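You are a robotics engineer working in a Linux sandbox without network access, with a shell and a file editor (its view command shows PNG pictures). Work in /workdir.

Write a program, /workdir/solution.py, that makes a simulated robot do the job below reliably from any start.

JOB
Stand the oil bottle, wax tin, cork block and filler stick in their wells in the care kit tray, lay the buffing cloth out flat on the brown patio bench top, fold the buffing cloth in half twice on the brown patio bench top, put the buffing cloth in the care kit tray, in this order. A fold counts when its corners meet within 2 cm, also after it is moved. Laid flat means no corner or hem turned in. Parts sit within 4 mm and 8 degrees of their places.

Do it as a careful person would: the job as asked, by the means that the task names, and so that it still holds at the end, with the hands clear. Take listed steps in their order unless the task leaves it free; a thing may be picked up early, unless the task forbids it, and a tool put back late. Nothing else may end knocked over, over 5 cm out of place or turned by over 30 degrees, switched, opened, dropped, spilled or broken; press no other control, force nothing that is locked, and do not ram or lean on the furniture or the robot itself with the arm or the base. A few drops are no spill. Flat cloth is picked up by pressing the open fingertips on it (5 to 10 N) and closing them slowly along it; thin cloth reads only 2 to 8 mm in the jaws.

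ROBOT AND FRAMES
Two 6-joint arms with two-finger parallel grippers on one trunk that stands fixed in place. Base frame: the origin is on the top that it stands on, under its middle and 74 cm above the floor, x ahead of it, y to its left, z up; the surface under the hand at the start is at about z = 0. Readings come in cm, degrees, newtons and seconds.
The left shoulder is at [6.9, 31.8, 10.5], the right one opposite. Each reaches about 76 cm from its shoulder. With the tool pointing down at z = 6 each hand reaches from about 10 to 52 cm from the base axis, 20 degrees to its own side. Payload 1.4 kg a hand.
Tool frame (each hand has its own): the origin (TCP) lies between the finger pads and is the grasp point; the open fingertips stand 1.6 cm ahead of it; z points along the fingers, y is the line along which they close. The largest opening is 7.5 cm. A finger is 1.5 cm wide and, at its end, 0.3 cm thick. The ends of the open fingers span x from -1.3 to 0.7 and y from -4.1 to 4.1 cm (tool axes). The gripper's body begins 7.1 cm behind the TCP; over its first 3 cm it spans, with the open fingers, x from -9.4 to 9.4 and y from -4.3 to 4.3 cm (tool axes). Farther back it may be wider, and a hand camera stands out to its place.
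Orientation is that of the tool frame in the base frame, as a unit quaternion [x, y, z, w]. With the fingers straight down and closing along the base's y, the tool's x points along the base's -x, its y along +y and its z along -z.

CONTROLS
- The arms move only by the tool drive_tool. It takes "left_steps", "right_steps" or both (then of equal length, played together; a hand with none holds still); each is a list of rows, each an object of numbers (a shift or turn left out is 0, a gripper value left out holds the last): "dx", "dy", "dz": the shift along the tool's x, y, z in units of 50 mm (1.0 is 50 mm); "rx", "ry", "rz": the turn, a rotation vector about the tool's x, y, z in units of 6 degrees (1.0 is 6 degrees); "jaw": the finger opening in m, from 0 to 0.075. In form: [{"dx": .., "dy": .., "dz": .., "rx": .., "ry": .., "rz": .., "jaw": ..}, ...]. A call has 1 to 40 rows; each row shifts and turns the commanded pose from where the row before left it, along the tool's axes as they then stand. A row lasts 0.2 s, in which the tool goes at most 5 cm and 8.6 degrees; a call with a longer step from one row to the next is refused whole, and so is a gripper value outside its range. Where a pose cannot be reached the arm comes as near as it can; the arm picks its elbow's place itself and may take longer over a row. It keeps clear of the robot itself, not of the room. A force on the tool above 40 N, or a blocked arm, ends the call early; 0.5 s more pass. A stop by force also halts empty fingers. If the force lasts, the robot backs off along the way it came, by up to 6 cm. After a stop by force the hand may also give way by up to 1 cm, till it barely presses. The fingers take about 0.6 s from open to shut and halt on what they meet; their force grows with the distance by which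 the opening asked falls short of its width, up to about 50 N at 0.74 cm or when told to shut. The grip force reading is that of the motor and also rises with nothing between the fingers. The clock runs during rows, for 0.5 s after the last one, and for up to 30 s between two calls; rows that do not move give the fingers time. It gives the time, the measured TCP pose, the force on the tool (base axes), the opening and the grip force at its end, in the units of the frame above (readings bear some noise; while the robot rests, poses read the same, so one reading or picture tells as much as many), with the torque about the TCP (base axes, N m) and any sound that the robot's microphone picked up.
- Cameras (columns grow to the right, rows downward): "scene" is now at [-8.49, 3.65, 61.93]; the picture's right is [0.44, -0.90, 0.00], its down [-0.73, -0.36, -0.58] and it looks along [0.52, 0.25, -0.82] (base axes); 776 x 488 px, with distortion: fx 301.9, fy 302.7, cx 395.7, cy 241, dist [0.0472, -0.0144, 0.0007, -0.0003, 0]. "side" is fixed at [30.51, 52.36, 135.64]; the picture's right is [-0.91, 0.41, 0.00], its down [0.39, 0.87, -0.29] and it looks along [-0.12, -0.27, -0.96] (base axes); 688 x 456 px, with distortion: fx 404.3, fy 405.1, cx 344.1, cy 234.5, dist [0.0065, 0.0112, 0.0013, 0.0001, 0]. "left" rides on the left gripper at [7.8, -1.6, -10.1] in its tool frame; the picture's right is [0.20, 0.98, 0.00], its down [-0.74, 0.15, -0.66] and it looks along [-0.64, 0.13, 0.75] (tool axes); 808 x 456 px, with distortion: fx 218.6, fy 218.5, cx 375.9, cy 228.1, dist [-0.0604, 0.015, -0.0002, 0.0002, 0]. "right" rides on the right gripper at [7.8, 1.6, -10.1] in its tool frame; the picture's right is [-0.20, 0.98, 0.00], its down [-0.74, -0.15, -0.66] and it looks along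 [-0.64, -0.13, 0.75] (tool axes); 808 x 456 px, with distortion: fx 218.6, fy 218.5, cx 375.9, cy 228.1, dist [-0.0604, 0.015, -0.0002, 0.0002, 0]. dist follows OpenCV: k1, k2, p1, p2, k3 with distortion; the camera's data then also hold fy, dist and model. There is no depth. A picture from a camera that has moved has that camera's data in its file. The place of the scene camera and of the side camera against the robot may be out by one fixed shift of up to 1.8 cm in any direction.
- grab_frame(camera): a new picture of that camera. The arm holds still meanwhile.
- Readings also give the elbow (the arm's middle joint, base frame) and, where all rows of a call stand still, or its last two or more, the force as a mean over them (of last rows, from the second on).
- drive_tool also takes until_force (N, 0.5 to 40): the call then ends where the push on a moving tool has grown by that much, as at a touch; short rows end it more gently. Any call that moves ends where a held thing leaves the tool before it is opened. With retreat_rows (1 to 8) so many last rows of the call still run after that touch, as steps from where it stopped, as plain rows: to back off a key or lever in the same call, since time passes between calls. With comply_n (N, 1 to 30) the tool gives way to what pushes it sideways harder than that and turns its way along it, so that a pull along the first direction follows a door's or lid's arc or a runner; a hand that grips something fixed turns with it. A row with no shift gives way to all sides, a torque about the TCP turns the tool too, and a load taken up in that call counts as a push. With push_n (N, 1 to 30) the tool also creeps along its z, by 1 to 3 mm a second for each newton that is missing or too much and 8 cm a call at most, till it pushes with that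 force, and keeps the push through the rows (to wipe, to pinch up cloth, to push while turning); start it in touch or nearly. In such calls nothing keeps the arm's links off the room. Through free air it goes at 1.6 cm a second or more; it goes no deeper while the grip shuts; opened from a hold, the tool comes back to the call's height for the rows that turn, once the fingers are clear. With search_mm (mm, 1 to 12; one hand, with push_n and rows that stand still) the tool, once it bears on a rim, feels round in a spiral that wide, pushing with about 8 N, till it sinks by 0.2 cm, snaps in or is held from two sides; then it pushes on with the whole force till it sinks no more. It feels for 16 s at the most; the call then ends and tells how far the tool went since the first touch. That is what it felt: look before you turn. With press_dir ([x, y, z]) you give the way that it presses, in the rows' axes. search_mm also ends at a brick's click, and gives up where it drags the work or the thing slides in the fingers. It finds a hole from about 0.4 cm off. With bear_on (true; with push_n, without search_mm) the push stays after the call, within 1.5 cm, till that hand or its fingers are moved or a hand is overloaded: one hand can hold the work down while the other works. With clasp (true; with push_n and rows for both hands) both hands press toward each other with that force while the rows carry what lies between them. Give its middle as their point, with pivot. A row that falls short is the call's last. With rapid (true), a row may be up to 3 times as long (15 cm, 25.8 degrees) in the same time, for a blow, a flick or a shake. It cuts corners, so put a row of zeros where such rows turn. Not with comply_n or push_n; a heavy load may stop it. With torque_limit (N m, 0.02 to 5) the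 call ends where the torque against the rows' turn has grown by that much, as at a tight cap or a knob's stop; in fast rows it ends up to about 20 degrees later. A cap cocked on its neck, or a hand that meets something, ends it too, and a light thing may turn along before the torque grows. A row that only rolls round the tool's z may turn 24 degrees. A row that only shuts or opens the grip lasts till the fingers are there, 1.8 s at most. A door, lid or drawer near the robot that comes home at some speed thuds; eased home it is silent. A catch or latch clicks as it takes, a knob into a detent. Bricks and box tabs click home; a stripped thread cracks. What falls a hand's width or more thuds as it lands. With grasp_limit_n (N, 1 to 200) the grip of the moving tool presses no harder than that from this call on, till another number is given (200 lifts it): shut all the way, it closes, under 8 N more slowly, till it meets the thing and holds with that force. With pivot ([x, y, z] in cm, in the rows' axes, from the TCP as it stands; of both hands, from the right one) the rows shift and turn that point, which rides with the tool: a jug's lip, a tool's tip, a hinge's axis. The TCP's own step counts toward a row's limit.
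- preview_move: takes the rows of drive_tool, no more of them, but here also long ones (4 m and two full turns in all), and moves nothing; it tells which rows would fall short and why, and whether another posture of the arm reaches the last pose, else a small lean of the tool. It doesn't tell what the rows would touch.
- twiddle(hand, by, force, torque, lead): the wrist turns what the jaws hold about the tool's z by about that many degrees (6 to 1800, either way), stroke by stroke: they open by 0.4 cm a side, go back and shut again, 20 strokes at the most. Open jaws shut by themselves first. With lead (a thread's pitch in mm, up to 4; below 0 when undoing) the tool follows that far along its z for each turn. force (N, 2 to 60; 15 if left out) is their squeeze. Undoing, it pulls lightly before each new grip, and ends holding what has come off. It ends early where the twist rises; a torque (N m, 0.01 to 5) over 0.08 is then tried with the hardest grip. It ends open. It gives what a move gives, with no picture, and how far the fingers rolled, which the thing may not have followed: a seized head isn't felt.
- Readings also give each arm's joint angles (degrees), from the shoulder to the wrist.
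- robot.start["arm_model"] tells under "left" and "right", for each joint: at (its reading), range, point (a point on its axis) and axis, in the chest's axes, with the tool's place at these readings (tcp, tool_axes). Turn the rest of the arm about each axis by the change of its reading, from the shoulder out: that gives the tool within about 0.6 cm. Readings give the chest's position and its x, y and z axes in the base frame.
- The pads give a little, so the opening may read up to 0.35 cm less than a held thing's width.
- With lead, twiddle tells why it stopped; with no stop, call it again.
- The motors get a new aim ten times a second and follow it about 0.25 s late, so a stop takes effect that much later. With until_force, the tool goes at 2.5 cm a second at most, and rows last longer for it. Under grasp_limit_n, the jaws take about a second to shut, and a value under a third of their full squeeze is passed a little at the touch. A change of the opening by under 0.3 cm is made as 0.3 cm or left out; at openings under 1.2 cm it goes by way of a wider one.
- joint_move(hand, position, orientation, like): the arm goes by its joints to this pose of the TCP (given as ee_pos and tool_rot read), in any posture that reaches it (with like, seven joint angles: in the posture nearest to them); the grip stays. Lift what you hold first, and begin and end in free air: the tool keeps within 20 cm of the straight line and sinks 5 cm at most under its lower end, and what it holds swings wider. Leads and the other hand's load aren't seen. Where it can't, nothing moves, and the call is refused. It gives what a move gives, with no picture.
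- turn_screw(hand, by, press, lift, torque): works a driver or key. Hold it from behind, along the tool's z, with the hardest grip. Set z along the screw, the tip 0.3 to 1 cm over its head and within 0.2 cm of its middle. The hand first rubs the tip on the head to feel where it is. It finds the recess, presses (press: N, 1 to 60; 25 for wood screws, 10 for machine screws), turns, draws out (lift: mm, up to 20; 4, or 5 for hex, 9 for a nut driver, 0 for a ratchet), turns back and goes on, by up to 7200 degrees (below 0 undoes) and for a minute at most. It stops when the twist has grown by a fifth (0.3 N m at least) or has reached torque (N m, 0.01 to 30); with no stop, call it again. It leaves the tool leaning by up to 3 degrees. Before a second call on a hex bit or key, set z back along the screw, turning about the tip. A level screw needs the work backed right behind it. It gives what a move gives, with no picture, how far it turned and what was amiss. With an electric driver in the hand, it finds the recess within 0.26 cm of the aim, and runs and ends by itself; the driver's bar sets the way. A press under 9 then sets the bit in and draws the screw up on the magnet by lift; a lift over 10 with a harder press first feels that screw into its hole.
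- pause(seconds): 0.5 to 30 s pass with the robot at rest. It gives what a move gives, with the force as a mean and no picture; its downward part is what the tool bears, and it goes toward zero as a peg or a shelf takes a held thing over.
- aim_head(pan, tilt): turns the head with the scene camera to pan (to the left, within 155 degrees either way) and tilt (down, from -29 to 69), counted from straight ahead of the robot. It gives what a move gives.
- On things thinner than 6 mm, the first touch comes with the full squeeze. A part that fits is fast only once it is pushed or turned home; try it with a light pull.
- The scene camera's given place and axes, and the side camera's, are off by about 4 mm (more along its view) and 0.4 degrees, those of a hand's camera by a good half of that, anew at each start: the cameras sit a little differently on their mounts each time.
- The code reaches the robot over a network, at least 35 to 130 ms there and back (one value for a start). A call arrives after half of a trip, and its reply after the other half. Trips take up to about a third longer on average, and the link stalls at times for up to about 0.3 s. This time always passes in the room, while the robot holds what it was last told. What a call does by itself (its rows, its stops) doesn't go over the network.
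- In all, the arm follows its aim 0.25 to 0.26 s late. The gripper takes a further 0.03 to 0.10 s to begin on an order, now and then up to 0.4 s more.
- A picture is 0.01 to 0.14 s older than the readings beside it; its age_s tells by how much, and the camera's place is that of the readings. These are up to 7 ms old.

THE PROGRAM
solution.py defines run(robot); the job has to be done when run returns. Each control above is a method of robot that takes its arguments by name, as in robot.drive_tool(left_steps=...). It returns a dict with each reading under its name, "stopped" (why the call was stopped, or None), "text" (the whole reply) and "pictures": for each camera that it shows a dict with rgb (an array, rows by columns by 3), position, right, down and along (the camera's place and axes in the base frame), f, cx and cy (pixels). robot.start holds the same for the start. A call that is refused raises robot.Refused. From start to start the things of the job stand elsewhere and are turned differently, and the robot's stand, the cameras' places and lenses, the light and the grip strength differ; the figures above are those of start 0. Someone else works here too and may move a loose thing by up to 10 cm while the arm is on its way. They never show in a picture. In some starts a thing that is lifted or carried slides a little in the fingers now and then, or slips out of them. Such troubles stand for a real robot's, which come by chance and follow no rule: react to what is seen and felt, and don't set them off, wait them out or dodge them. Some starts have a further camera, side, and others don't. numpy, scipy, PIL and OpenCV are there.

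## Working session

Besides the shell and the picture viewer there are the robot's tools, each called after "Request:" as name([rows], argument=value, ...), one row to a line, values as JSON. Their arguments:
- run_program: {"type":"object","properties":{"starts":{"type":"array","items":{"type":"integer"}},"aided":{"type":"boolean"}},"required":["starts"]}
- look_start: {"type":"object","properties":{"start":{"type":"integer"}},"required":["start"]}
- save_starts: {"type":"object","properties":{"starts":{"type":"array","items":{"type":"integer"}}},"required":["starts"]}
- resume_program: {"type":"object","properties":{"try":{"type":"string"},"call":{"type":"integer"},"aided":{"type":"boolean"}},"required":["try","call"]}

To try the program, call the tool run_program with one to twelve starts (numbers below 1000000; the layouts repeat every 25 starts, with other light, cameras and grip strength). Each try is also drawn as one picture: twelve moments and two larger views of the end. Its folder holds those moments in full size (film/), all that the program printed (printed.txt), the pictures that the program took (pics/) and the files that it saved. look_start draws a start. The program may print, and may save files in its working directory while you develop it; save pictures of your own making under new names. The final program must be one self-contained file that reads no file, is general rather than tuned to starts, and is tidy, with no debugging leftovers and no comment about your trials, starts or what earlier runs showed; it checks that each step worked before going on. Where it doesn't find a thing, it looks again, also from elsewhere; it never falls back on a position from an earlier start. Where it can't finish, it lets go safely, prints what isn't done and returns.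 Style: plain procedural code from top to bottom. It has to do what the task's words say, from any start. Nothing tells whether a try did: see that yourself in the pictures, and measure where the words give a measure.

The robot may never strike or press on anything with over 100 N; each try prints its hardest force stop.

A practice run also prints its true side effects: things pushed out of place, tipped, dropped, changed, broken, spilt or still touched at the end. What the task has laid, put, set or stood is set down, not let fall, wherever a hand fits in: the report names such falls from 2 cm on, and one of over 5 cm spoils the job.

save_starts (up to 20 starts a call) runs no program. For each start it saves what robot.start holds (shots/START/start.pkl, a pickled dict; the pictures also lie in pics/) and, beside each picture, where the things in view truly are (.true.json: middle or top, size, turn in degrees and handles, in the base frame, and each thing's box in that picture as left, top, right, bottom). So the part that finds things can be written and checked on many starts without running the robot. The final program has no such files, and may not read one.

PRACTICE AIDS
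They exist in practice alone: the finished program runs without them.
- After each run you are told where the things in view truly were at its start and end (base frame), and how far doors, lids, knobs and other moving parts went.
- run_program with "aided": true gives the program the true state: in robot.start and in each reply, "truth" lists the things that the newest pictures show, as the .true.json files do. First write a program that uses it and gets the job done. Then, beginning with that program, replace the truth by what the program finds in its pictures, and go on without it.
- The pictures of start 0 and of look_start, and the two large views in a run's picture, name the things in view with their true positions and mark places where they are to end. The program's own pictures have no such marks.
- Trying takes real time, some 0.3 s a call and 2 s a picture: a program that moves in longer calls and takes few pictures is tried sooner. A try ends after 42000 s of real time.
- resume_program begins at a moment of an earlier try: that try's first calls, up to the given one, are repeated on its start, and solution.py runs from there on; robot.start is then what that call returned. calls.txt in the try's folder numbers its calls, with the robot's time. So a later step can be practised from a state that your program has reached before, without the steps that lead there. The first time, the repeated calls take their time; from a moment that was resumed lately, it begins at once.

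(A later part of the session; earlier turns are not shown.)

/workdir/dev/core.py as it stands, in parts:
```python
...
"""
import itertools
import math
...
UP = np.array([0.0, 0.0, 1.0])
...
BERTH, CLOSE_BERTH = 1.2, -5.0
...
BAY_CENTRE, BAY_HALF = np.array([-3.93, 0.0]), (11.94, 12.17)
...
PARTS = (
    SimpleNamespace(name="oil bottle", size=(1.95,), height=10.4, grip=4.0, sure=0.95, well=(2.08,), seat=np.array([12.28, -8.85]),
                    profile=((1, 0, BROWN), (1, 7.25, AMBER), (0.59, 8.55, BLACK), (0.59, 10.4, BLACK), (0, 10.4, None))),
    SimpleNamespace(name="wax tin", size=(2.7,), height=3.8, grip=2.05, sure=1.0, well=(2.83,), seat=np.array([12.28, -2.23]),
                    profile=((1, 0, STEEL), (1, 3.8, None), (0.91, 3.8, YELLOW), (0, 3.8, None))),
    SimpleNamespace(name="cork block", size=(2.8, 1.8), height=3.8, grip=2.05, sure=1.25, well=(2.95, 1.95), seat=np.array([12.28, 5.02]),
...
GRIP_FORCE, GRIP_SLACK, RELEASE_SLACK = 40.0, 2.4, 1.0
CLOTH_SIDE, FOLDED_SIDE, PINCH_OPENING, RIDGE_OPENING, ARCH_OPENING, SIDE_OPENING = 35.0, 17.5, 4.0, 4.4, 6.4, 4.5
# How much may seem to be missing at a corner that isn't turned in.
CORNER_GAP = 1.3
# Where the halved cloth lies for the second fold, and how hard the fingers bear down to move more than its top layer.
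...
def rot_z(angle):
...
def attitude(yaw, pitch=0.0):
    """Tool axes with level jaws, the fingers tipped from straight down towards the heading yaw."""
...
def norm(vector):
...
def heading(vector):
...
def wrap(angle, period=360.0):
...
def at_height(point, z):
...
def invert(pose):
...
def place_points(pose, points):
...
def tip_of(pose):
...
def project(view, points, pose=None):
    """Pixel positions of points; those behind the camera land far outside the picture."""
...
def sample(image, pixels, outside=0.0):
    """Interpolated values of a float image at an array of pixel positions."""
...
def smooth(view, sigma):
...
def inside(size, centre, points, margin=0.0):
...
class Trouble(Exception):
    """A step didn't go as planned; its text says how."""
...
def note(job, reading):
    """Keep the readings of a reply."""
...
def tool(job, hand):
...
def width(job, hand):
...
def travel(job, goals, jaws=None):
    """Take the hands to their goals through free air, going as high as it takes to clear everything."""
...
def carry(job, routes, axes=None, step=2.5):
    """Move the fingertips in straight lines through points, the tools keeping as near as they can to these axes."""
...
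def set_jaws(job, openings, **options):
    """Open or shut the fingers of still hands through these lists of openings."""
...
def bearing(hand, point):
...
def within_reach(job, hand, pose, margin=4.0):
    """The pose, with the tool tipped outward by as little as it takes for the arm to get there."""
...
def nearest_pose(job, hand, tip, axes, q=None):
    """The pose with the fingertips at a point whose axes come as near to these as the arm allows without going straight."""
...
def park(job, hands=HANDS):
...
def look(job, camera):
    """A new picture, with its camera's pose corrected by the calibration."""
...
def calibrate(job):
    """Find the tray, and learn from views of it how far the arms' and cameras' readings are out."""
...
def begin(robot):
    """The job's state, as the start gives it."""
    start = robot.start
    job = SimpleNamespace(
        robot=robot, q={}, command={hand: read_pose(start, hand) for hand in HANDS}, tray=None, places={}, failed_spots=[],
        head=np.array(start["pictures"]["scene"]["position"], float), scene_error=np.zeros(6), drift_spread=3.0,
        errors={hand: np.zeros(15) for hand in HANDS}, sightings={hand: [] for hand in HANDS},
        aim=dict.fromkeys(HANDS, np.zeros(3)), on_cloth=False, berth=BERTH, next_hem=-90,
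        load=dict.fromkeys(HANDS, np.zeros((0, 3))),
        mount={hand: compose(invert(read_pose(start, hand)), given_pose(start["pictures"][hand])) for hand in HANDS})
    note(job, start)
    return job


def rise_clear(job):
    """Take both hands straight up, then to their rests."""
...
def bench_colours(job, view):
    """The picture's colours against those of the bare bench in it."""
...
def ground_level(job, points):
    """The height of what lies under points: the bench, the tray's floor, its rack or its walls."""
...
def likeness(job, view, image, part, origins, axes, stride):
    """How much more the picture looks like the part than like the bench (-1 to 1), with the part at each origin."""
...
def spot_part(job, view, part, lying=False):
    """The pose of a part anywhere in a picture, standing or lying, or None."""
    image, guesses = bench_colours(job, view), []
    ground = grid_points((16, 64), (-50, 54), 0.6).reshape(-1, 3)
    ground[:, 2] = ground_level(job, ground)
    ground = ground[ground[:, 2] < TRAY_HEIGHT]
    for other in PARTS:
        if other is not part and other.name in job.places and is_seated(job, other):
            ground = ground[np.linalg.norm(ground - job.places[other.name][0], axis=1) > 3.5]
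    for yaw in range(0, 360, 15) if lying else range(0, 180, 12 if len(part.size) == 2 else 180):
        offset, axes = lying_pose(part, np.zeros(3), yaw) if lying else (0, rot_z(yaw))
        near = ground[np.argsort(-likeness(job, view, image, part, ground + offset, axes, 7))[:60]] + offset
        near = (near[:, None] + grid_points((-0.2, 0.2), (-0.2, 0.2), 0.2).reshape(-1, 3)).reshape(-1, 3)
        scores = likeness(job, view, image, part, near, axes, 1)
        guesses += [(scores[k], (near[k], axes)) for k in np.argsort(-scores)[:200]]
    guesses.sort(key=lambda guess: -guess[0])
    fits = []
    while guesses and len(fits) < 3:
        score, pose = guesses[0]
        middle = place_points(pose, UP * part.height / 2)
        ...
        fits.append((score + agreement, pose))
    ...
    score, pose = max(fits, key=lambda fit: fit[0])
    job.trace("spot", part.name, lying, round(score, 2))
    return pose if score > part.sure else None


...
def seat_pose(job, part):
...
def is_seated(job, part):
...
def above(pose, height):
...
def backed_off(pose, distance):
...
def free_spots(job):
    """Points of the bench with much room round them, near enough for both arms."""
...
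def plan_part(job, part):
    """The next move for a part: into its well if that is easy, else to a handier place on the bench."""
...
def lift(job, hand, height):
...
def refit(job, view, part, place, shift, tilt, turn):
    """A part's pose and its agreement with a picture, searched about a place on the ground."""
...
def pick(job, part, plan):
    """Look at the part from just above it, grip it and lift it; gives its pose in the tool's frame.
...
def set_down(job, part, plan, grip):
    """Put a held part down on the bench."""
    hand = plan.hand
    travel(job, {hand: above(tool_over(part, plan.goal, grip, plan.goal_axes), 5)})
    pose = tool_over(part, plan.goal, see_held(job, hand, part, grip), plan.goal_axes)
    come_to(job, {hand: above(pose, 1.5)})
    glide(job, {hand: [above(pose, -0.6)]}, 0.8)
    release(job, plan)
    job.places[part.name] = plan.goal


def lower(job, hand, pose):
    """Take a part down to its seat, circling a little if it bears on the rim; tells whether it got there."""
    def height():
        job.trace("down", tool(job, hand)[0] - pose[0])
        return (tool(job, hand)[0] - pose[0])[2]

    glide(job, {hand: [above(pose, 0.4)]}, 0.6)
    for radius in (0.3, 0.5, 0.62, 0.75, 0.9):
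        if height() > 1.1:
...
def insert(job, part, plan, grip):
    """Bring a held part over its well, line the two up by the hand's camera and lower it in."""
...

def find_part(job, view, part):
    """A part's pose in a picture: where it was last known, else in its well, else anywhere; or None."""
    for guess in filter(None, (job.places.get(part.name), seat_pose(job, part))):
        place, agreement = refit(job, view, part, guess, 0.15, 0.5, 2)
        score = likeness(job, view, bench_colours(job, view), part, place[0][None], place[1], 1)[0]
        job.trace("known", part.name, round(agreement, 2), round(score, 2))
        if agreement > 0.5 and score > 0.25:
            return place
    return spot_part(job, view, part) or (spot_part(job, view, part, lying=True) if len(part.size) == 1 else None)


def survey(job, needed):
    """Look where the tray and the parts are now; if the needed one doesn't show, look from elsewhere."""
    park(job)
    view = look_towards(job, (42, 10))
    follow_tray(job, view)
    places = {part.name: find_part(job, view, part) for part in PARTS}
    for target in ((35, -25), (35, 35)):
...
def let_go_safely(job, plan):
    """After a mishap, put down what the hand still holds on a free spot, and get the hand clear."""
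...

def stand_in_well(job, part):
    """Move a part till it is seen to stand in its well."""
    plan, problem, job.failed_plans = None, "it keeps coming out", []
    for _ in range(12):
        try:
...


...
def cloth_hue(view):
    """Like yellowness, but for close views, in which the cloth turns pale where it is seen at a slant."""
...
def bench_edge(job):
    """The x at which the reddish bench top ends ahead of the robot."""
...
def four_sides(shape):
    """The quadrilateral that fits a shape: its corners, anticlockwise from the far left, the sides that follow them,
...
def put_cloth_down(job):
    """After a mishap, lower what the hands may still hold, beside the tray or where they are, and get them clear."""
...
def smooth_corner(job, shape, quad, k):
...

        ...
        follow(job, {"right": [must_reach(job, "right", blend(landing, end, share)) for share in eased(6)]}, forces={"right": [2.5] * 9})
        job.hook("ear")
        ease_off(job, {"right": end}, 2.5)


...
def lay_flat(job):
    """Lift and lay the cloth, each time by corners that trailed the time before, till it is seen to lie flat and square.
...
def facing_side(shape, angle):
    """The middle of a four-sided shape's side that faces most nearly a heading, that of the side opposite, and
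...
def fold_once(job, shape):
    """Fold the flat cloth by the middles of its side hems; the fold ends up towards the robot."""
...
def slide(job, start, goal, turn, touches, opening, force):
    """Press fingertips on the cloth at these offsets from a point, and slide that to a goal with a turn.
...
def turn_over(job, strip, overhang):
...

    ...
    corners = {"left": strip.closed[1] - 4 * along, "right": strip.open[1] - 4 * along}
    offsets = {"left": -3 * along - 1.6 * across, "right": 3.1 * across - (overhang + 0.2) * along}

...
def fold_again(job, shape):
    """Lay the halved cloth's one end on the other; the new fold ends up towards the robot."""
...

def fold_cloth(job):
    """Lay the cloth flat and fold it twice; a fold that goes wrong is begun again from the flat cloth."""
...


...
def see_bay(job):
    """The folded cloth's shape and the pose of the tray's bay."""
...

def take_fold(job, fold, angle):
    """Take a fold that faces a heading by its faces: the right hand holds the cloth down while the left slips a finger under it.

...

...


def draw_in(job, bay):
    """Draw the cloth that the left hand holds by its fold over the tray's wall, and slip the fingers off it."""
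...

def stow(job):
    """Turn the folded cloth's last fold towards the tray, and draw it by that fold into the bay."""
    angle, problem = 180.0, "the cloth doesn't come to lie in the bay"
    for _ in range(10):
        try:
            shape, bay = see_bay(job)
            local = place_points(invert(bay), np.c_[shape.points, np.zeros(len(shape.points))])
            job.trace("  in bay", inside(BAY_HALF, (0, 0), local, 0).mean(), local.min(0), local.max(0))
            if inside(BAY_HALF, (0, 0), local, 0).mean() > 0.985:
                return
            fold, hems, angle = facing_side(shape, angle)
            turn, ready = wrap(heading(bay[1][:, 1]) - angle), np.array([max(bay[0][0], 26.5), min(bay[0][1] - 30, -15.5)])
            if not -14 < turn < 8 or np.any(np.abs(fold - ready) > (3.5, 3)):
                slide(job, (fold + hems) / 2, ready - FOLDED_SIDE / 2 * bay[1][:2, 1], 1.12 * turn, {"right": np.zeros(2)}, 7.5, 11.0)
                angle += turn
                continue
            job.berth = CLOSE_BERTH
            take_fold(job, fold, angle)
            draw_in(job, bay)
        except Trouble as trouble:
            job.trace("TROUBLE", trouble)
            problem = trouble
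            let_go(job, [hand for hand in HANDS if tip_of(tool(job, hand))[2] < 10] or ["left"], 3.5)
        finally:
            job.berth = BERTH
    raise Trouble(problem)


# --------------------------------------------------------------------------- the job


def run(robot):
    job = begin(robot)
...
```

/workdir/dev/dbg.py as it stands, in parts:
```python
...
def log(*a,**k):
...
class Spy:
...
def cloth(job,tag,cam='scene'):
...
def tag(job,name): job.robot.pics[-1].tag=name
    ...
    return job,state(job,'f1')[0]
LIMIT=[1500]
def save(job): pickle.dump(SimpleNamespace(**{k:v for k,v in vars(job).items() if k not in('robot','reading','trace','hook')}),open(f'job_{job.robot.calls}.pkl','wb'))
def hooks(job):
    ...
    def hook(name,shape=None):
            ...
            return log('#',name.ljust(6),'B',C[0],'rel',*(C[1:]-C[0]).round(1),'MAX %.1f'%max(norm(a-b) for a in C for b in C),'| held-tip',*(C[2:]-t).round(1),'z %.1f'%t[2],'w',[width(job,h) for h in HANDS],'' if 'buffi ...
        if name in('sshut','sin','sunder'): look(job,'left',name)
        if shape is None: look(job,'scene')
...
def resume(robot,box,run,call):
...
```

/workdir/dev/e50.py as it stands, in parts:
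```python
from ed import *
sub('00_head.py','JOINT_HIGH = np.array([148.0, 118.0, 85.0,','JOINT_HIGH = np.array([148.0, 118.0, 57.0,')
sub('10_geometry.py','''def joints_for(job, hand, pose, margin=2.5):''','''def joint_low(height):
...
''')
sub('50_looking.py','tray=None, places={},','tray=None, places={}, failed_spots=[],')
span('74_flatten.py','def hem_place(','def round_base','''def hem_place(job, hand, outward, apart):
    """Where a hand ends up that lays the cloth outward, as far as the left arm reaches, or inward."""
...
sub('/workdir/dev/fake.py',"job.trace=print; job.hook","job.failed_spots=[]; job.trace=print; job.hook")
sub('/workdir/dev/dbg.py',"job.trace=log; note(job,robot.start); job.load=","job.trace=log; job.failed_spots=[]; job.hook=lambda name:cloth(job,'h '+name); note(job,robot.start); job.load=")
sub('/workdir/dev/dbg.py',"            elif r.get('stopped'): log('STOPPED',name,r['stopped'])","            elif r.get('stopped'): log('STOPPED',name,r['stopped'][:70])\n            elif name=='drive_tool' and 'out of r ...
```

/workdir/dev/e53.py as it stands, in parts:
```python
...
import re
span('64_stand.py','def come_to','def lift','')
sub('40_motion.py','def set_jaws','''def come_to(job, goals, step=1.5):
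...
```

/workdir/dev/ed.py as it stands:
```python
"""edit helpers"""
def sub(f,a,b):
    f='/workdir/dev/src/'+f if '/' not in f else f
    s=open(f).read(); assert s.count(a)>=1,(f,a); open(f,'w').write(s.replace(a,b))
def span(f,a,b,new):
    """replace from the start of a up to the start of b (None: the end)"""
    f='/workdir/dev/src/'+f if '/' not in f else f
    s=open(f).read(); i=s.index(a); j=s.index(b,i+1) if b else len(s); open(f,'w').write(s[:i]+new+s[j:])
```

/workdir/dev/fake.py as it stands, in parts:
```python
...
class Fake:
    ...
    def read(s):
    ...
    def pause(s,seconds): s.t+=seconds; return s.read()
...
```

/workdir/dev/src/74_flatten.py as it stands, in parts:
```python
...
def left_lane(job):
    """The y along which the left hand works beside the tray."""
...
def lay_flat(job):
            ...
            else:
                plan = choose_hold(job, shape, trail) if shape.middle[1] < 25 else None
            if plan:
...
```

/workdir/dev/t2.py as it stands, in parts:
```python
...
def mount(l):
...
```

```bash
cd /workdir/dev; python3 - <<'E'
from ed import *
span('64_stand.py','def find_part','    return spot_part(job, view, part) or','''def find_part(job, view, part):
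    """A part's pose in a picture: where it was last known, else in its well or perched on the rim, else anywhere; or None."""
    seat, colours = seat_pose(job, part), bench_colours(job, view)
    for guess in filter(None, (job.places.get(part.name), seat)):
        fits, perches = [], [(1, (0.3, 10, 5), 0.22), (1.5, (0.3, 5, 5), 0.22)] if norm(guess[0] - seat[0]) < 0.6 else []
        for rise, spread, doubt in [(0, (0.15, 0.5, 2), 0)] + perches:
            place, agreement = refit(job, view, part, above(guess, rise), *spread)
            score = likeness(job, view, colours, part, place[0][None], place[1], 1)[0]
            job.trace("known", part.name, rise, round(agreement, 2), round(score, 2))
            if agreement > 0.5 and score > 0.25:
                fits.append((agreement + score - doubt, place))
            elif not rise:
                fits.append((agreement + score, None))
        place = max(fits, key=lambda fit: fit[0])[1]
        if place:
            return place
''')
sub('78_flip.py','"right": 3.1 * across - (overhang + 0.2) * along','"right": 3.4 * across - overhang * along')
span('78_flip.py','def fold_cloth',None,'')
span('80_stow.py','def take_fold','    """Take a fold that faces','''def hem_stagger(job, shape, angle, side):
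    """How far lower layers stand out from upper ones at a corner opposite the last fold, which faces a heading:
    away from that fold, and sideways. The right hand's camera looks at their shaded edges from outside."""
    out, along, _ = rot_z(angle).T
    corners, outward = np.c_[four_sides(shape).corners, np.zeros(4)], (-out, side * along)
    corner = corners[np.argmax(corners @ sum(outward))] + (ground_level(job, at_height(shape.middle, 0)) + 0.4) * UP
    axes = attitude(angle - 12 - 25 * side)
    tip = at_height(corner + 2.5 * sum(outward) - axes @ job.mount["right"][0], 2.2 + 3.3 * corner[2])
    travel(job, {"right": nearest_pose(job, "right", tip, axes, job.q["right"])}, {"right": 7.5})
    note(job, job.robot.pause(seconds=0.5))
    view, staggers = look(job, "right"), []
    light, yellow = np.log(smooth(view, 0.6)[..., :2].sum(-1) + 10), cloth_hue(view)
    depths, runs = np.arange(-3.5, 6, 0.05)[:, None], np.arange(2.5, 7, 0.15)
    for facing, sideways in (outward, outward[::-1]):
        inward = depths + np.linspace(-0.3, 0.3, 21)[:, None, None] * (runs - runs[0])
        pixels = project(view, corner - inward[..., None] * facing - runs[:, None] * sideways)
        bright, on_cloth = sample(light, pixels), ndimage.minimum_filter1d(sample(yellow, pixels), 9, axis=1) > 0.5
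        steps = np.percentile((np.roll(bright, -3, 1) - bright) * on_cloth, 30, axis=2).max(0)[:-10]
        outermost = np.argmax(on_cloth[10, :, :6].mean(1) > 0.5) - 4
        edges = np.flatnonzero((steps > 0.04) & (steps == ndimage.maximum_filter1d(steps, 9)))
        staggers.append(0.05 * (edges - outermost).max(initial=0))
    job.trace("  stagger", side, np.round(staggers, 1))
    job.hook("stag")
    return staggers


def take_fold(job, fold, angle):
''')
span('80_stow.py','def stow',None,'''def stow(job):
    """Turn the folded cloth's last fold towards the tray, and draw it by that fold into the bay; its corners have to stay together."""
    angle, sideways = 180.0, 0.0
    for _ in range(9):
        shape, bay = see_bay(job)
        local = place_points(invert(bay), np.c_[shape.points, np.zeros(len(shape.points))])
        stowed = inside(BAY_HALF, (0, 0), local, 0).mean()
        fold, hems, angle = facing_side(shape, angle)
        job.trace("  in bay", stowed, local.min(0), local.max(0), "length", round(norm(fold - hems), 1))
        turn, ready = wrap(heading(bay[1][:, 1]) - angle), np.array([max(bay[0][0], 26.5), min(bay[0][1] - 30, -15.5)])
        if 0 < stowed < 0.985:
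            break
        if not stowed and (not -14 < turn < 8 or np.any(np.abs(fold - ready) > (3.5, 3))):
            slide(job, (fold + hems) / 2, ready - FOLDED_SIDE / 2 * bay[1][:2, 1], 1.12 * turn, {"right": np.zeros(2)}, 7.5, 11.0)
            angle += turn
            continue
        back, sideways = np.max([hem_stagger(job, shape, angle, side) for side in ((1,) if stowed else (-1, 1))] + [(0, sideways)], axis=0)
        if math.hypot(back, sideways) > FOLD_SLACK or norm(fold - hems) > FOLDED_SIDE + 1.4:
            raise Trouble("the folded cloth's corners don't meet")
        if stowed:
            return
        try:
            job.berth = CLOSE_BERTH
            take_fold(job, fold, angle)
            draw_in(job, bay)
        except Trouble as trouble:
            job.trace("TROUBLE", trouble)
            put_cloth_down(job)
        finally:
            job.berth = BERTH
    raise Trouble("the cloth doesn't come to lie in the bay")
''')
sub('00_head.py','''# How much may seem to be missing at a corner that isn't turned in.
CORNER_GAP = 1.3''','''# How much may seem to be missing at a corner that isn't turned in, and how far apart folded corners may seem to be.
CORNER_GAP, FOLD_SLACK = 1.3, 1.9''')
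span('90_run.py','def run',None,'''def do_cloth(job):
    """Lay the cloth flat, fold it twice and stow it; where that goes wrong, it is begun again from the flat cloth."""
    job.edge = bench_edge(job)
    for _ in range(8):
        job.undone = list(CLOTH_STEPS)
        shape = lay_flat(job)
        try:
            job.undone.pop(0)
            fold_again(job, fold_once(job, shape))
            job.undone.pop(0)
            return stow(job)
        except Trouble as trouble:
            job.trace("TROUBLE", trouble)
            problem = trouble
            put_cloth_down(job)
    raise Trouble(problem)


def do_parts(job, later_steps):
    """See to it that each part stands in its well."""
    job.undone = [f"stand the {part.name} in its well" for part in PARTS] + list(later_steps)
    for part in PARTS:
        stand_in_well(job, part)
        job.undone.pop(0)


def run(robot):
    job = begin(robot)
    try:
        rise_clear(job)
        calibrate(job)
        do_parts(job, CLOTH_STEPS)
        job.on_cloth = True
        do_cloth(job)
        job.on_cloth = False
        do_parts(job, ())
    except Trouble as trouble:
        print(f"Stopped: {trouble}. Not done: {'; '.join(job.undone)}.")
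        with contextlib.suppress(Trouble):
            if job.on_cloth:
                put_cloth_down(job)
            park(job)
''')
sub('00_head.py','import itertools','import contextlib\nimport itertools')
sub('00_head.py','CLOTH_SIDE, FOLDED_SIDE,','CLOTH_STEPS = ("lay the cloth out flat", "fold it in half twice", "put it in the tray")\nCLOTH_SIDE, FOLDED_SIDE,')
sub('50_looking.py','next_hem=-90,','next_hem=-90, undone=["the whole job"],')
span('64_stand.py','    plan, problem, job.failed_plans = None',None,'''    problem, job.failed_plans = "it keeps coming out", []
    for _ in range(12):
        plan = None
        try:
            survey(job, part)
            if is_seated(job, part):
                return
            plan = plan_part(job, part)
            job.trace("plan", part.name, plan.goal[0], plan.hand, round(plan.cost, 1), plan.pitch, plan.spin, plan.span, plan.place[0], plan.place[1][:, 2])
            grip = pick(job, part, plan)
            (insert if norm(plan.goal[0] - seat_pose(job, part)[0]) < 1 else set_down)(job, part, plan, grip)
        except Trouble as trouble:
            job.trace("TROUBLE", trouble)
            problem = trouble
            if plan:
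                job.failed_plans.append(plan)
                let_go_safely(job, plan)
    raise Trouble(f"the {part.name} isn't in its well: {problem}")
''')
span('64_stand.py','    hand = plan.hand\n    if len(job.load[hand]) and','def stand_in_well','''    hand = plan.hand
    for spot in [*free_spots(job)] * 2:
        with contextlib.suppress(Trouble):
            if len(job.load[hand]) and width(job, hand) > 1:
                lift(job, hand, max(1, 11 - tip_of(tool(job, hand))[2]))
                axes = rot_z(bearing(hand, spot) - bearing(hand, tool(job, hand)[0])) @ tool(job, hand)[1]
                load = job.load[hand] @ axes.T
                pose = spot - at_height(load.mean(0), load[:, 2].min()), axes
                travel(job, {hand: within_reach(job, hand, above(pose, 5))})
                carry(job, {hand: [tip_of(above(pose, -0.6))]}, {hand: axes}, 0.8)
            job.load[hand] = np.zeros((0, 3))
            set_jaws(job, {hand: [max(width(job, hand), min(7.5, plan.span + RELEASE_SLACK))] * 3})
            return carry(job, {hand: [tip_of(backed_off(tool(job, hand), plan.way_out))]}, step=1.5)
    raise Trouble(f"the {hand} hand doesn't get clear")


''')
sub('/workdir/dev/dbg.py',"        if name in('sshut','sin','sunder'): look","        if name=='stag': tag(job,'stag'); C=corners(job); C=C[np.argsort(C[:,2])]; return log('  true',*(C[1:]-C[0]).round(1),'dy %.1f dx %.1f MAX %.1f'%(np.ptp(C[:,1]),np.ptp(C[:,0]),max(norm(a-b) for a in C for b in C)))\n        if name in('sshut','sin','sunder'): look")
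E
cat > x_all.py <<'E'
import sys; sys.path.insert(0,'/workdir/dev')
from dbg import *
@guarded
def run(robot,box):
    B=core.begin
    def begin(r): job=B(r); box.append(job); hooks(job); return job
    core.begin=begin; core.print=log
    S=core.stand_in_well
    def stand(job,part): S(job,part); log('DONE',part.name,job.reading['time'],robot.calls)
    core.stand_in_well=stand
    core.run(robot); log('END',box[0].reading['time'],robot.calls)
E
cat > build.py <<'E'
import glob,sys,ast,re
src='\n\n'.join(open(f).read().rstrip('\n')+'\n' for f in sorted(glob.glob('/workdir/dev/src/*.py')))
open('/workdir/dev/core.py','w').write(src)
def dev(n): return isinstance(n,ast.Expr) and isinstance(n.value,ast.Call) and ast.unparse(n.value.func) in('job.trace','job.hook')
drop=set()
for n in ast.walk(ast.parse(src)):
    if dev(n) or isinstance(n,ast.If) and not n.orelse and all(map(dev,n.body)): drop|=set(range(n.lineno,n.end_lineno+1))
out=''.join(l for k,l in enumerate(src.splitlines(True),1) if k not in drop); L=out.splitlines(True)
for n in ast.walk(ast.parse(out)):
    if isinstance(n,ast.ExceptHandler) and n.name and not any(isinstance(m,ast.Name) and m.id==n.name for m in ast.walk(n)): L[n.lineno-1]=L[n.lineno-1].replace(' as '+n.name,'')
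out=''.join(L); T=ast.parse(out); assert 'job.trace' not in out and 'job.hook' not in out
open('/workdir/dev/final.py','w').write(out)
if 'final' in sys.argv: open('/workdir/solution.py','w').write(out)
if 'lint' in sys.argv:
    import builtins
    loads=[n.id for n in ast.walk(T) if isinstance(n,ast.Name) and isinstance(n.ctx,ast.Load)]; top=set()
    for n in T.body:
        names=[n.name] if hasattr(n,'name') else [a.asname or a.name for a in n.names] if hasattr(n,'names') else [m.id for m in ast.walk(n) if isinstance(m,ast.Name) and isinstance(m.ctx,ast.Store)]
        top|=set(names); [print('unused',x) for x in names if x not in loads and x!='run']
    for f in T.body:
        if isinstance(f,ast.FunctionDef):
            st={m.id for m in ast.walk(f) if isinstance(m,ast.Name) and isinstance(m.ctx,ast.Store)}|{m.arg for m in ast.walk(f) if isinstance(m,ast.arg)}|{m.name for m in ast.walk(f) if isinstance(m,(ast.FunctionDef,ast.ExceptHandler)) and m is not f and m.name}
            ld={m.id for m in ast.walk(f) if isinstance(m,ast.Name) and isinstance(m.ctx,ast.Load)}
            for x in st-ld-{'_'}: print(f.name,'unused',x)
            for x in ld-st-top-set(dir(builtins)): print(f.name,'UNDEFINED',x)
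            for x in st&top: print(f.name,'shadows',x)
    print('lines',len(L),'longest',max(map(len,L)),'over 140',sum(len(l)>141 for l in L))
E
python3 build.py lint
cat > x_s9.py <<'E'
import sys; sys.path.insert(0,'/workdir/dev')
from dbg import *
@guarded
def run(robot,box):
    job=resume(robot,box,'207_start190',423); FS=core.facing_side; LIMIT[0]=1900
    core.facing_side=lambda s,a:FS(s,90); stow(job); core.facing_side=FS
    do_cloth(job); log('END',job.reading['time'])
E
cp x_s9.py ../solution.py
```

```text
part_edges shadows above
pick shadows hover
hem_pixels shadows inside
cloth_reach shadows inside
sharp_corners shadows outline
stretches shadows outline
lines 2519 longest 149 over 140 9
```

Request:
resume_program(try="207_start190", call=423, aided=true)

```text
start 190: the program ran to its end; ended at 1478 s after 293 calls; force stops 0; side effects: none; picture: runs/215_start190/film.png
truly, at the start (base frame, cm): worktop oil bottle middle [53.3, 17.5, 5.2], turned 167.0 degrees; wax tin middle [60.2, 29.5, 1.9], turned -121.0 degrees; cork block middle [54.7, -10.0, 1.9], turned 130.0 degrees; filler stick middle [46.7, -6.7, 3.4], turned -79.0 degrees; buffing cloth middle [8.0, 64.9, 1.9], its own corners [[20.4, 67.6, 0.6], [8.2, 70.4, 0.1], [-4.0, 70.7, 0.1], [2.9, 55.6, 0.1]], 23% lying open; brown patio bench top top [27.0, -15.0, 0.0], turned -90.0 degrees; care kit tray top [28.6, 17.0, 0.6], turned -90.0 degrees; care kit tray middle [32.5, 17.0, 1.8], turned 90.0 degrees
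truly, at the end (base frame, cm): worktop oil bottle middle [44.6, 8.3, 5.8], turned 143.0 degrees; wax tin middle [44.6, 14.9, 2.5], turned -169.0 degrees; cork block middle [44.6, 22.1, 2.5], turned -91.0 degrees; filler stick middle [44.6, 26.9, 4.0], turned -57.0 degrees; buffing cloth middle [28.7, 16.5, 1.0], its own corners [[19.8, 8.8, 0.9], [19.6, 8.6, 1.0], [20.2, 8.8, 1.5], [19.7, 8.8, 0.7]], 26% lying open; brown patio bench top top [27.0, -15.0, 0.0], turned -90.0 degrees; care kit tray top [28.5, 17.0, 0.6], turned -90.0 degrees; care kit tray middle [32.5, 17.0, 1.8], turned 90.0 degrees
```

```bash
cd /workdir/dev; grep -vE "^   C|press|pinch|edge|^aim|call [0-9]+$" ../runs/215*/log.txt | cut -c1-200; python3 show.py 215 stag,flat,stow,fold 7
```

```text
tray [ 0. -0.  0.]
@0 stow call 1 t 827 open 0.26 cover 0.27 sides [18.1 17.  18.4 18.1] gaps [0.1 0.6 0.3 0.8] pairs [0.3 0.5 0.7 0.9 0.9 1.1] w [1.55, 7.5]
  in bay 0.0 [ -8.8  -50.93   0.  ] [ 10.19 -32.52   0.  ] length 17.6
  stagger -1 [0.4 1.6]
  true [ 0.2 -0.2  0.1] [-0.6  0.3  0.1] [-0.7  0.2  0.6] dy 0.5 dx 0.9 MAX 1.1
  stagger 1 [0.2 0. ]
  true [ 0.2 -0.2  0.1] [-0.6  0.3  0.1] [-0.7  0.2  0.6] dy 0.5 dx 0.9 MAX 1.1
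@1 sunder call 19 t 865 open 0.26 pairs [0.3 0.5 0.7 0.9 0.9 1.1] w [4.44, 7.5]
@2 sshut call 24 t 876 open 0.26 pairs [0.3 0.5 0.7 0.9 0.9 1.1] w [0.43, 7.5]
@3 sin call 31 t 896 open 0.26 pairs [0.3 0.4 0.7 0.8 0.9 0.9] w [2.26, 7.5]
tray [-0.  0.  0.]
@4 stow call 33 t 899 open 0.26 cover 0.27 sides [17.8 18.1 18.4 18.1] gaps [0.1 0.9 0.3 0.9] pairs [0.3 0.4 0.7 0.8 0.9 0.9] w [2.26, 7.5]
  in bay 1.0 [-9.18 -9.73  0.  ] [10.63 10.07  0.  ] length 18.1
  stagger 1 [0.2 0. ]
  true [-0.7  0.1  0. ] [ 0.1 -0.3  0.1] [-0.7  0.1  0.4] dy 0.4 dx 0.8 MAX 0.9
@5 flat call 40 t 918 open 0.26 cover 0.28
hold -inf
STOPPED drive_tool stopped in row 7 (right hand): the held thing left the tool; the commanded pose is now the measured one
@6 flat call 57 t 974 open 0.29 cover 0.34
hold 22.4
lay [[50.0, -10.0], [26.0, -25.0]] -58 False
apart 27.4 [(0, 0), (0, 0)]
@7 flat call 80 t 1029 open 0.84 cover 0.88 sides [36.5 33.4 27.1 34.3] gaps [1.5 1.5 1.  1. ] shear 0.2
@8 turned call 88 t 1055 open 0.85 cover 0.91 sides [36.3 37.5 26.1 34.4] gaps [0.6 2.  0.6 1.7] shear -1.5 pairs [18.6 29.2 32.2 33.9 36.4 42.7] w [0.0, 0.0]
@9 turned call 96 t 1080 open 0.88 cover 0.94 sides [33.8 38.8 38.3 26.7] gaps [1.2 0.6 3.6 0.3] shear 1.2 pairs [19.2 29.6 32.7 34.5 36.8 43.7] w [0.0, 0.0]
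lay [[23.0, -3.0], [17.0, -37.0]] -10 False
STOPPED drive_tool stopped in row 2 (right hand): the held thing left the tool; the commanded pose is now the measured one
apart 28.4 [(0, 0), (0, 0)]
@10 flat call 118 t 1133 open 0.97 cover 1.04 sides [35.5 35.6 35.9 35.3] gaps [0.5 0.  0.4 1.1] shear 0.0
smooth 0 0.5
@11 ear call 128 t 1152 open 0.98 pairs [34.8 34.9 35.1 35.4 49.4 49.7] w [4.49, 0.0]
smooth 3 1.1
@12 ear call 139 t 1170 open 0.98 pairs [34.7 34.9 35.2 35.4 49.4 49.8] w [4.49, 0.0]
@13 flat call 142 t 1177 open 0.98 cover 1.04 sides [35.6 35.7 35.6 35.4] gaps [0.3 0.2 0.4 1.1] shear 0.3
  centre left 17.5 18.6 -0.0
  centre right 15.4 19.0 -0.6
@14 centred call 149 t 1185 open 0.98 pairs [34.8 34.9 35.2 35.4 49.4 49.8] w [4.49, 4.44]
  tent [[14.2, 14.2], [13.2, 12.8]]
@15 tent call 160 t 1201 open 0.75 pairs [25.9 27.7 34.7 35.1 44.  44. ] w [0.22, 0.22]
@16 hang call 164 t 1210 open 0.14 pairs [ 1.   1.3 34.3 34.7 34.8 35.3] w [0.22, 0.22]
@17 fold call 169 t 1226 open 0.51 cover 0.55 sides [18.4 36.1 18.6 35.6] gaps [0.3 0.4 0.3 0.7] pairs [ 0.2  0.2 35.  35.  35.1 35.1] w [4.01, 4.01]
@18 fold call 177 t 1255 open 0.5 cover 0.53 sides [36.4 17.9 36.3 17.7] gaps [0.3 0.2 0.5 0.8] pairs [ 0.2  0.3 34.9 34.9 35.1 35.1] w [0.0, 0.0]
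  arch [-1.57 -0.29  0.18] 0.45
# open   B [ 58.8 -26.9   0.1] rel [-0.1  0.   0.2] [-33.   -1.    0.4] [-33.1  -1.1   0.1] MAX 33.1 | held-tip [-6.2  0.9 -2. ] [-6.3  0.8 -2.3] z 2.5 w [4.62, 4.5] 
# in     B [ 58.8 -26.9   0.1] rel [-0.1  0.   0.2] [-32.7  -0.6   1.9] [-32.5  -0.7   1.7] MAX 32.8 | held-tip [-3.5 -2.4 -0.6] [-3.3 -2.5 -0.8] z 2.6 w [4.61, 4.51] 
  excess 1.97
# deep   B [ 58.8 -27.    0.1] rel [-0.1  0.1  0.2] [-33.4  -0.5   0.6] [-33.2  -0.4   0.4] MAX 33.4 | held-tip [-3.2 -3.1 -1.9] [-3.  -3.  -2.1] z 2.6 w [4.58, 4.48] 
  overhang 2.81
# shut   B [ 58.7 -27.    0.1] rel [-0.1  0.1  0.2] [-35.    0.9   1.7] [-34.3   0.5   0.7] MAX 35.1 | held-tip [-3.5 -2.2  0.3] [-2.8 -2.6 -0.7] z 1.5 w [4.58, 0.28] 
# lshut  B [ 57.9 -26.3   0.1] rel [-0.2  0.1  0.2] [-34.3   0.4   1.9] [-34.3   0.6   1.3] MAX 34.4 | held-tip [-3.5 -2.1  0.6] [-3.5 -1.9 -0. ] z 1.4 w [0.26, 0.28] 
# arc    B [ 54.9 -27.3   0.1] rel [-0.1  0.1  0.2] [-18.3   3.2  15. ] [-20.3   2.9  13.7] MAX 24.7 | held-tip [-0.8 -0.8  4.1] [-2.8 -1.1  2.8] z 11.0 w [0.26, 0.26] 
# arc    B [ 55.  -27.3   0.1] rel [-0.2  0.1  0.2] [-4.6  3.2  9.6] [-4.6  4.   9.8] MAX 11.5 | held-tip [ 1.9 -0.2  3.3] [1.9 0.6 3.5] z 6.4 w [0.25, 0.26] 
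# arc    B [ 55.  -27.3   0.1] rel [-0.2  0.1  0.2] [-0.7  2.8  4.6] [-0.5  3.6  4.6] MAX 5.9 | held-tip [ 2.3 -0.1  2.9] [2.5 0.7 2.9] z 1.8 w [0.25, 0.26] 
# swept  B [ 55.  -27.5   0.1] rel [-0.1  0.1  0.2] [-0.6  2.4  3.8] [-0.6  3.8  4.8] MAX 6.2 | held-tip [ 2.3 -0.8  2.1] [2.3 0.6 3.1] z 1.8 w [1.55, 0.26] 
# end    B [ 55.1 -27.5   0.1] rel [-0.1  0.1  0.2] [0.2 0.3 0.7] [0.5 1.9 1. ] MAX 2.2 | held-tip [ 3.2  2.7 -6.2] [ 3.5  4.3 -5.9] z 7.0 w [1.55, 1.36] 
@19 fold call 240 t 1352 open 0.25 cover 0.27 sides [17.8 18.7 17.8 18. ] gaps [1.  0.3 0.6 0.8] pairs [0.2 0.6 0.8 1.7 2.1 2.2] w [7.48, 1.36]
tray [-0. -0.  0.]
@20 stow call 242 t 1353 open 0.25 cover 0.27 sides [17.6 18.7 17.6 17.9] gaps [1.1 0.4 0.7 0.7] pairs [0.2 0.6 0.8 1.7 2.1 2.2] w [7.48, 1.36]
  in bay 0.0 [  9.41 -45.33   0.  ] [ 27.81 -26.53   0.  ] length 17.6
tray [0. 0. 0.]
@21 stow call 250 t 1377 open 0.26 cover 0.26 sides [18.  17.5 18.1 17.6] gaps [0.3 0.6 0.7 1. ] pairs [0.2 0.4 0.4 1.  1.2 1.4] w [7.48, 7.5]
  in bay 0.0 [ -8.79 -52.73   0.  ] [ 15.01 -29.13   0.  ] length 17.6
tray [ 0. -0.  0.]
@22 stow call 258 t 1395 open 0.25 cover 0.26 sides [17.8 17.5 17.8 17.6] gaps [0.2 0.7 0.3 0.6] pairs [0.3 0.3 0.4 1.  1.1 1.3] w [7.48, 7.5]
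  in bay 0.0 [ -9.4  -50.33   0.  ] [  9.61 -31.92   0.  ] length 17.5
  stagger -1 [0.7 1. ]
  true [0.1 0.2 0.2] [ 0.2 -0.2  0.2] [1.  0.  0.8] dy 0.4 dx 1.0 MAX 1.3
  stagger 1 [0.  0.6]
  true [0.1 0.2 0.2] [ 0.2 -0.2  0.2] [1.  0.  0.8] dy 0.4 dx 1.0 MAX 1.3
@23 sunder call 276 t 1434 open 0.25 pairs [0.2 0.3 0.3 1.  1.1 1.3] w [4.48, 7.49]
@24 sshut call 281 t 1445 open 0.25 pairs [0.2 0.3 0.3 0.9 0.9 1.1] w [0.5, 7.5]
@25 sin call 288 t 1465 open 0.26 pairs [0.2 0.3 0.4 0.7 0.8 0.9] w [2.21, 7.5]
tray [-0.  0.  0.]
@26 stow call 290 t 1469 open 0.26 cover 0.27 sides [17.9 18.  17.6 18. ] gaps [0.2 0.8 0.3 0.2] pairs [0.2 0.3 0.4 0.7 0.8 0.9] w [2.21, 7.5]
  in bay 1.0 [-8.78 -9.73  0.  ] [11.03  9.27  0.  ] length 18.0
  stagger 1 [0.2 0.5]
  true [0.1 0.  0.2] [-0.1 -0.2  0.3] [0.5 0.  0.8] dy 0.2 dx 0.6 MAX 0.9
END 1478.0
```

View /workdir/dev/m1.png

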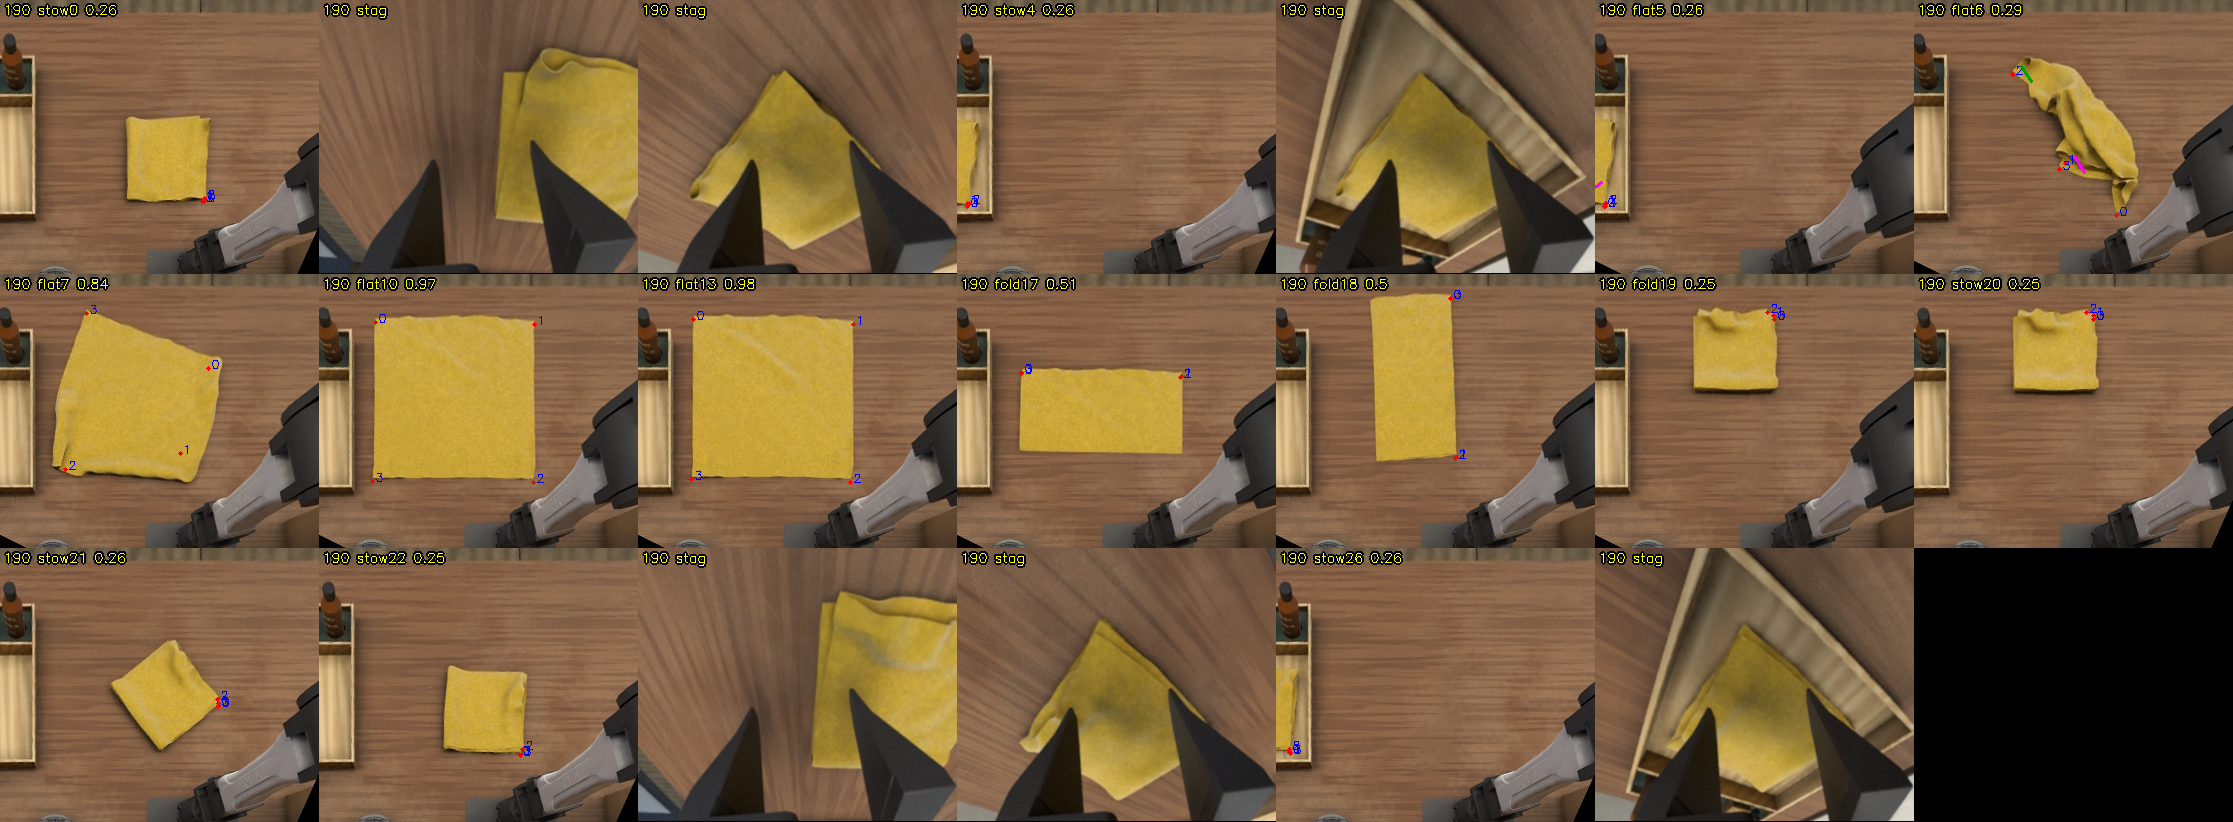

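```bash
cd /workdir/dev; python3 - <<'E'
from ed import *
sub('74_flatten.py',"if shape.middle[1] < 25 else None","if shape.middle[1] < left_lane(job) + 6 else None")
sub('/workdir/dev/dbg.py',"LIMIT=[1500]","LIMIT=[1900]")
E
python3 build.py; cp -r src src_216; cp x_all.py ../solution.py; cat sum2.py
```

```text
import sys,glob,re
for f in sorted(glob.glob(f'/workdir/runs/{sys.argv[1]}*/log.txt')):
    L=open(f).read().splitlines(); out=[]
    for l in L:
        if l.startswith('DONE filler'): out.append('parts@'+l.split()[3])
        elif l.startswith('@'):
            w=l.split(); name=w[1]
            if name in('flat','turned','moved'):
                s=('' if name=='flat' else name)+w[7]
                m=re.search(r'gaps \[(.*?)\] shear (\S+)',l)
                if m and float(w[7])>.9: g=[float(x) for x in m[1].split()]; s+=f'(g{g.index(max(g))}={max(g)},s{m[2]})'
                out.append(s)
            elif name in('fold','squared','stow'):
                p=[float(x) for x in re.search(r'pairs \[(.*?)\]',l)[1].split()]
                out.append(f'{name.upper()}[{w[3]}]'+(f'{p[0]}/{p[1]}' if p[5]>25 else f'{p[5]}'))
        elif l.startswith('lay '): out.append('OUT' if 'True' in l else 'IN')
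        elif l.startswith('turn'): out.append(l.replace(' ','_').upper())
        elif l.startswith('TROUBLE') or l.startswith('Stopped'): out.append('!<'+re.sub(r'stopped in row \d+ ','',l[8:])[:48]+'>')
        elif 'Error' in l: out.append(l)
    print('==',f.split('/')[-2],' '.join(out))
```

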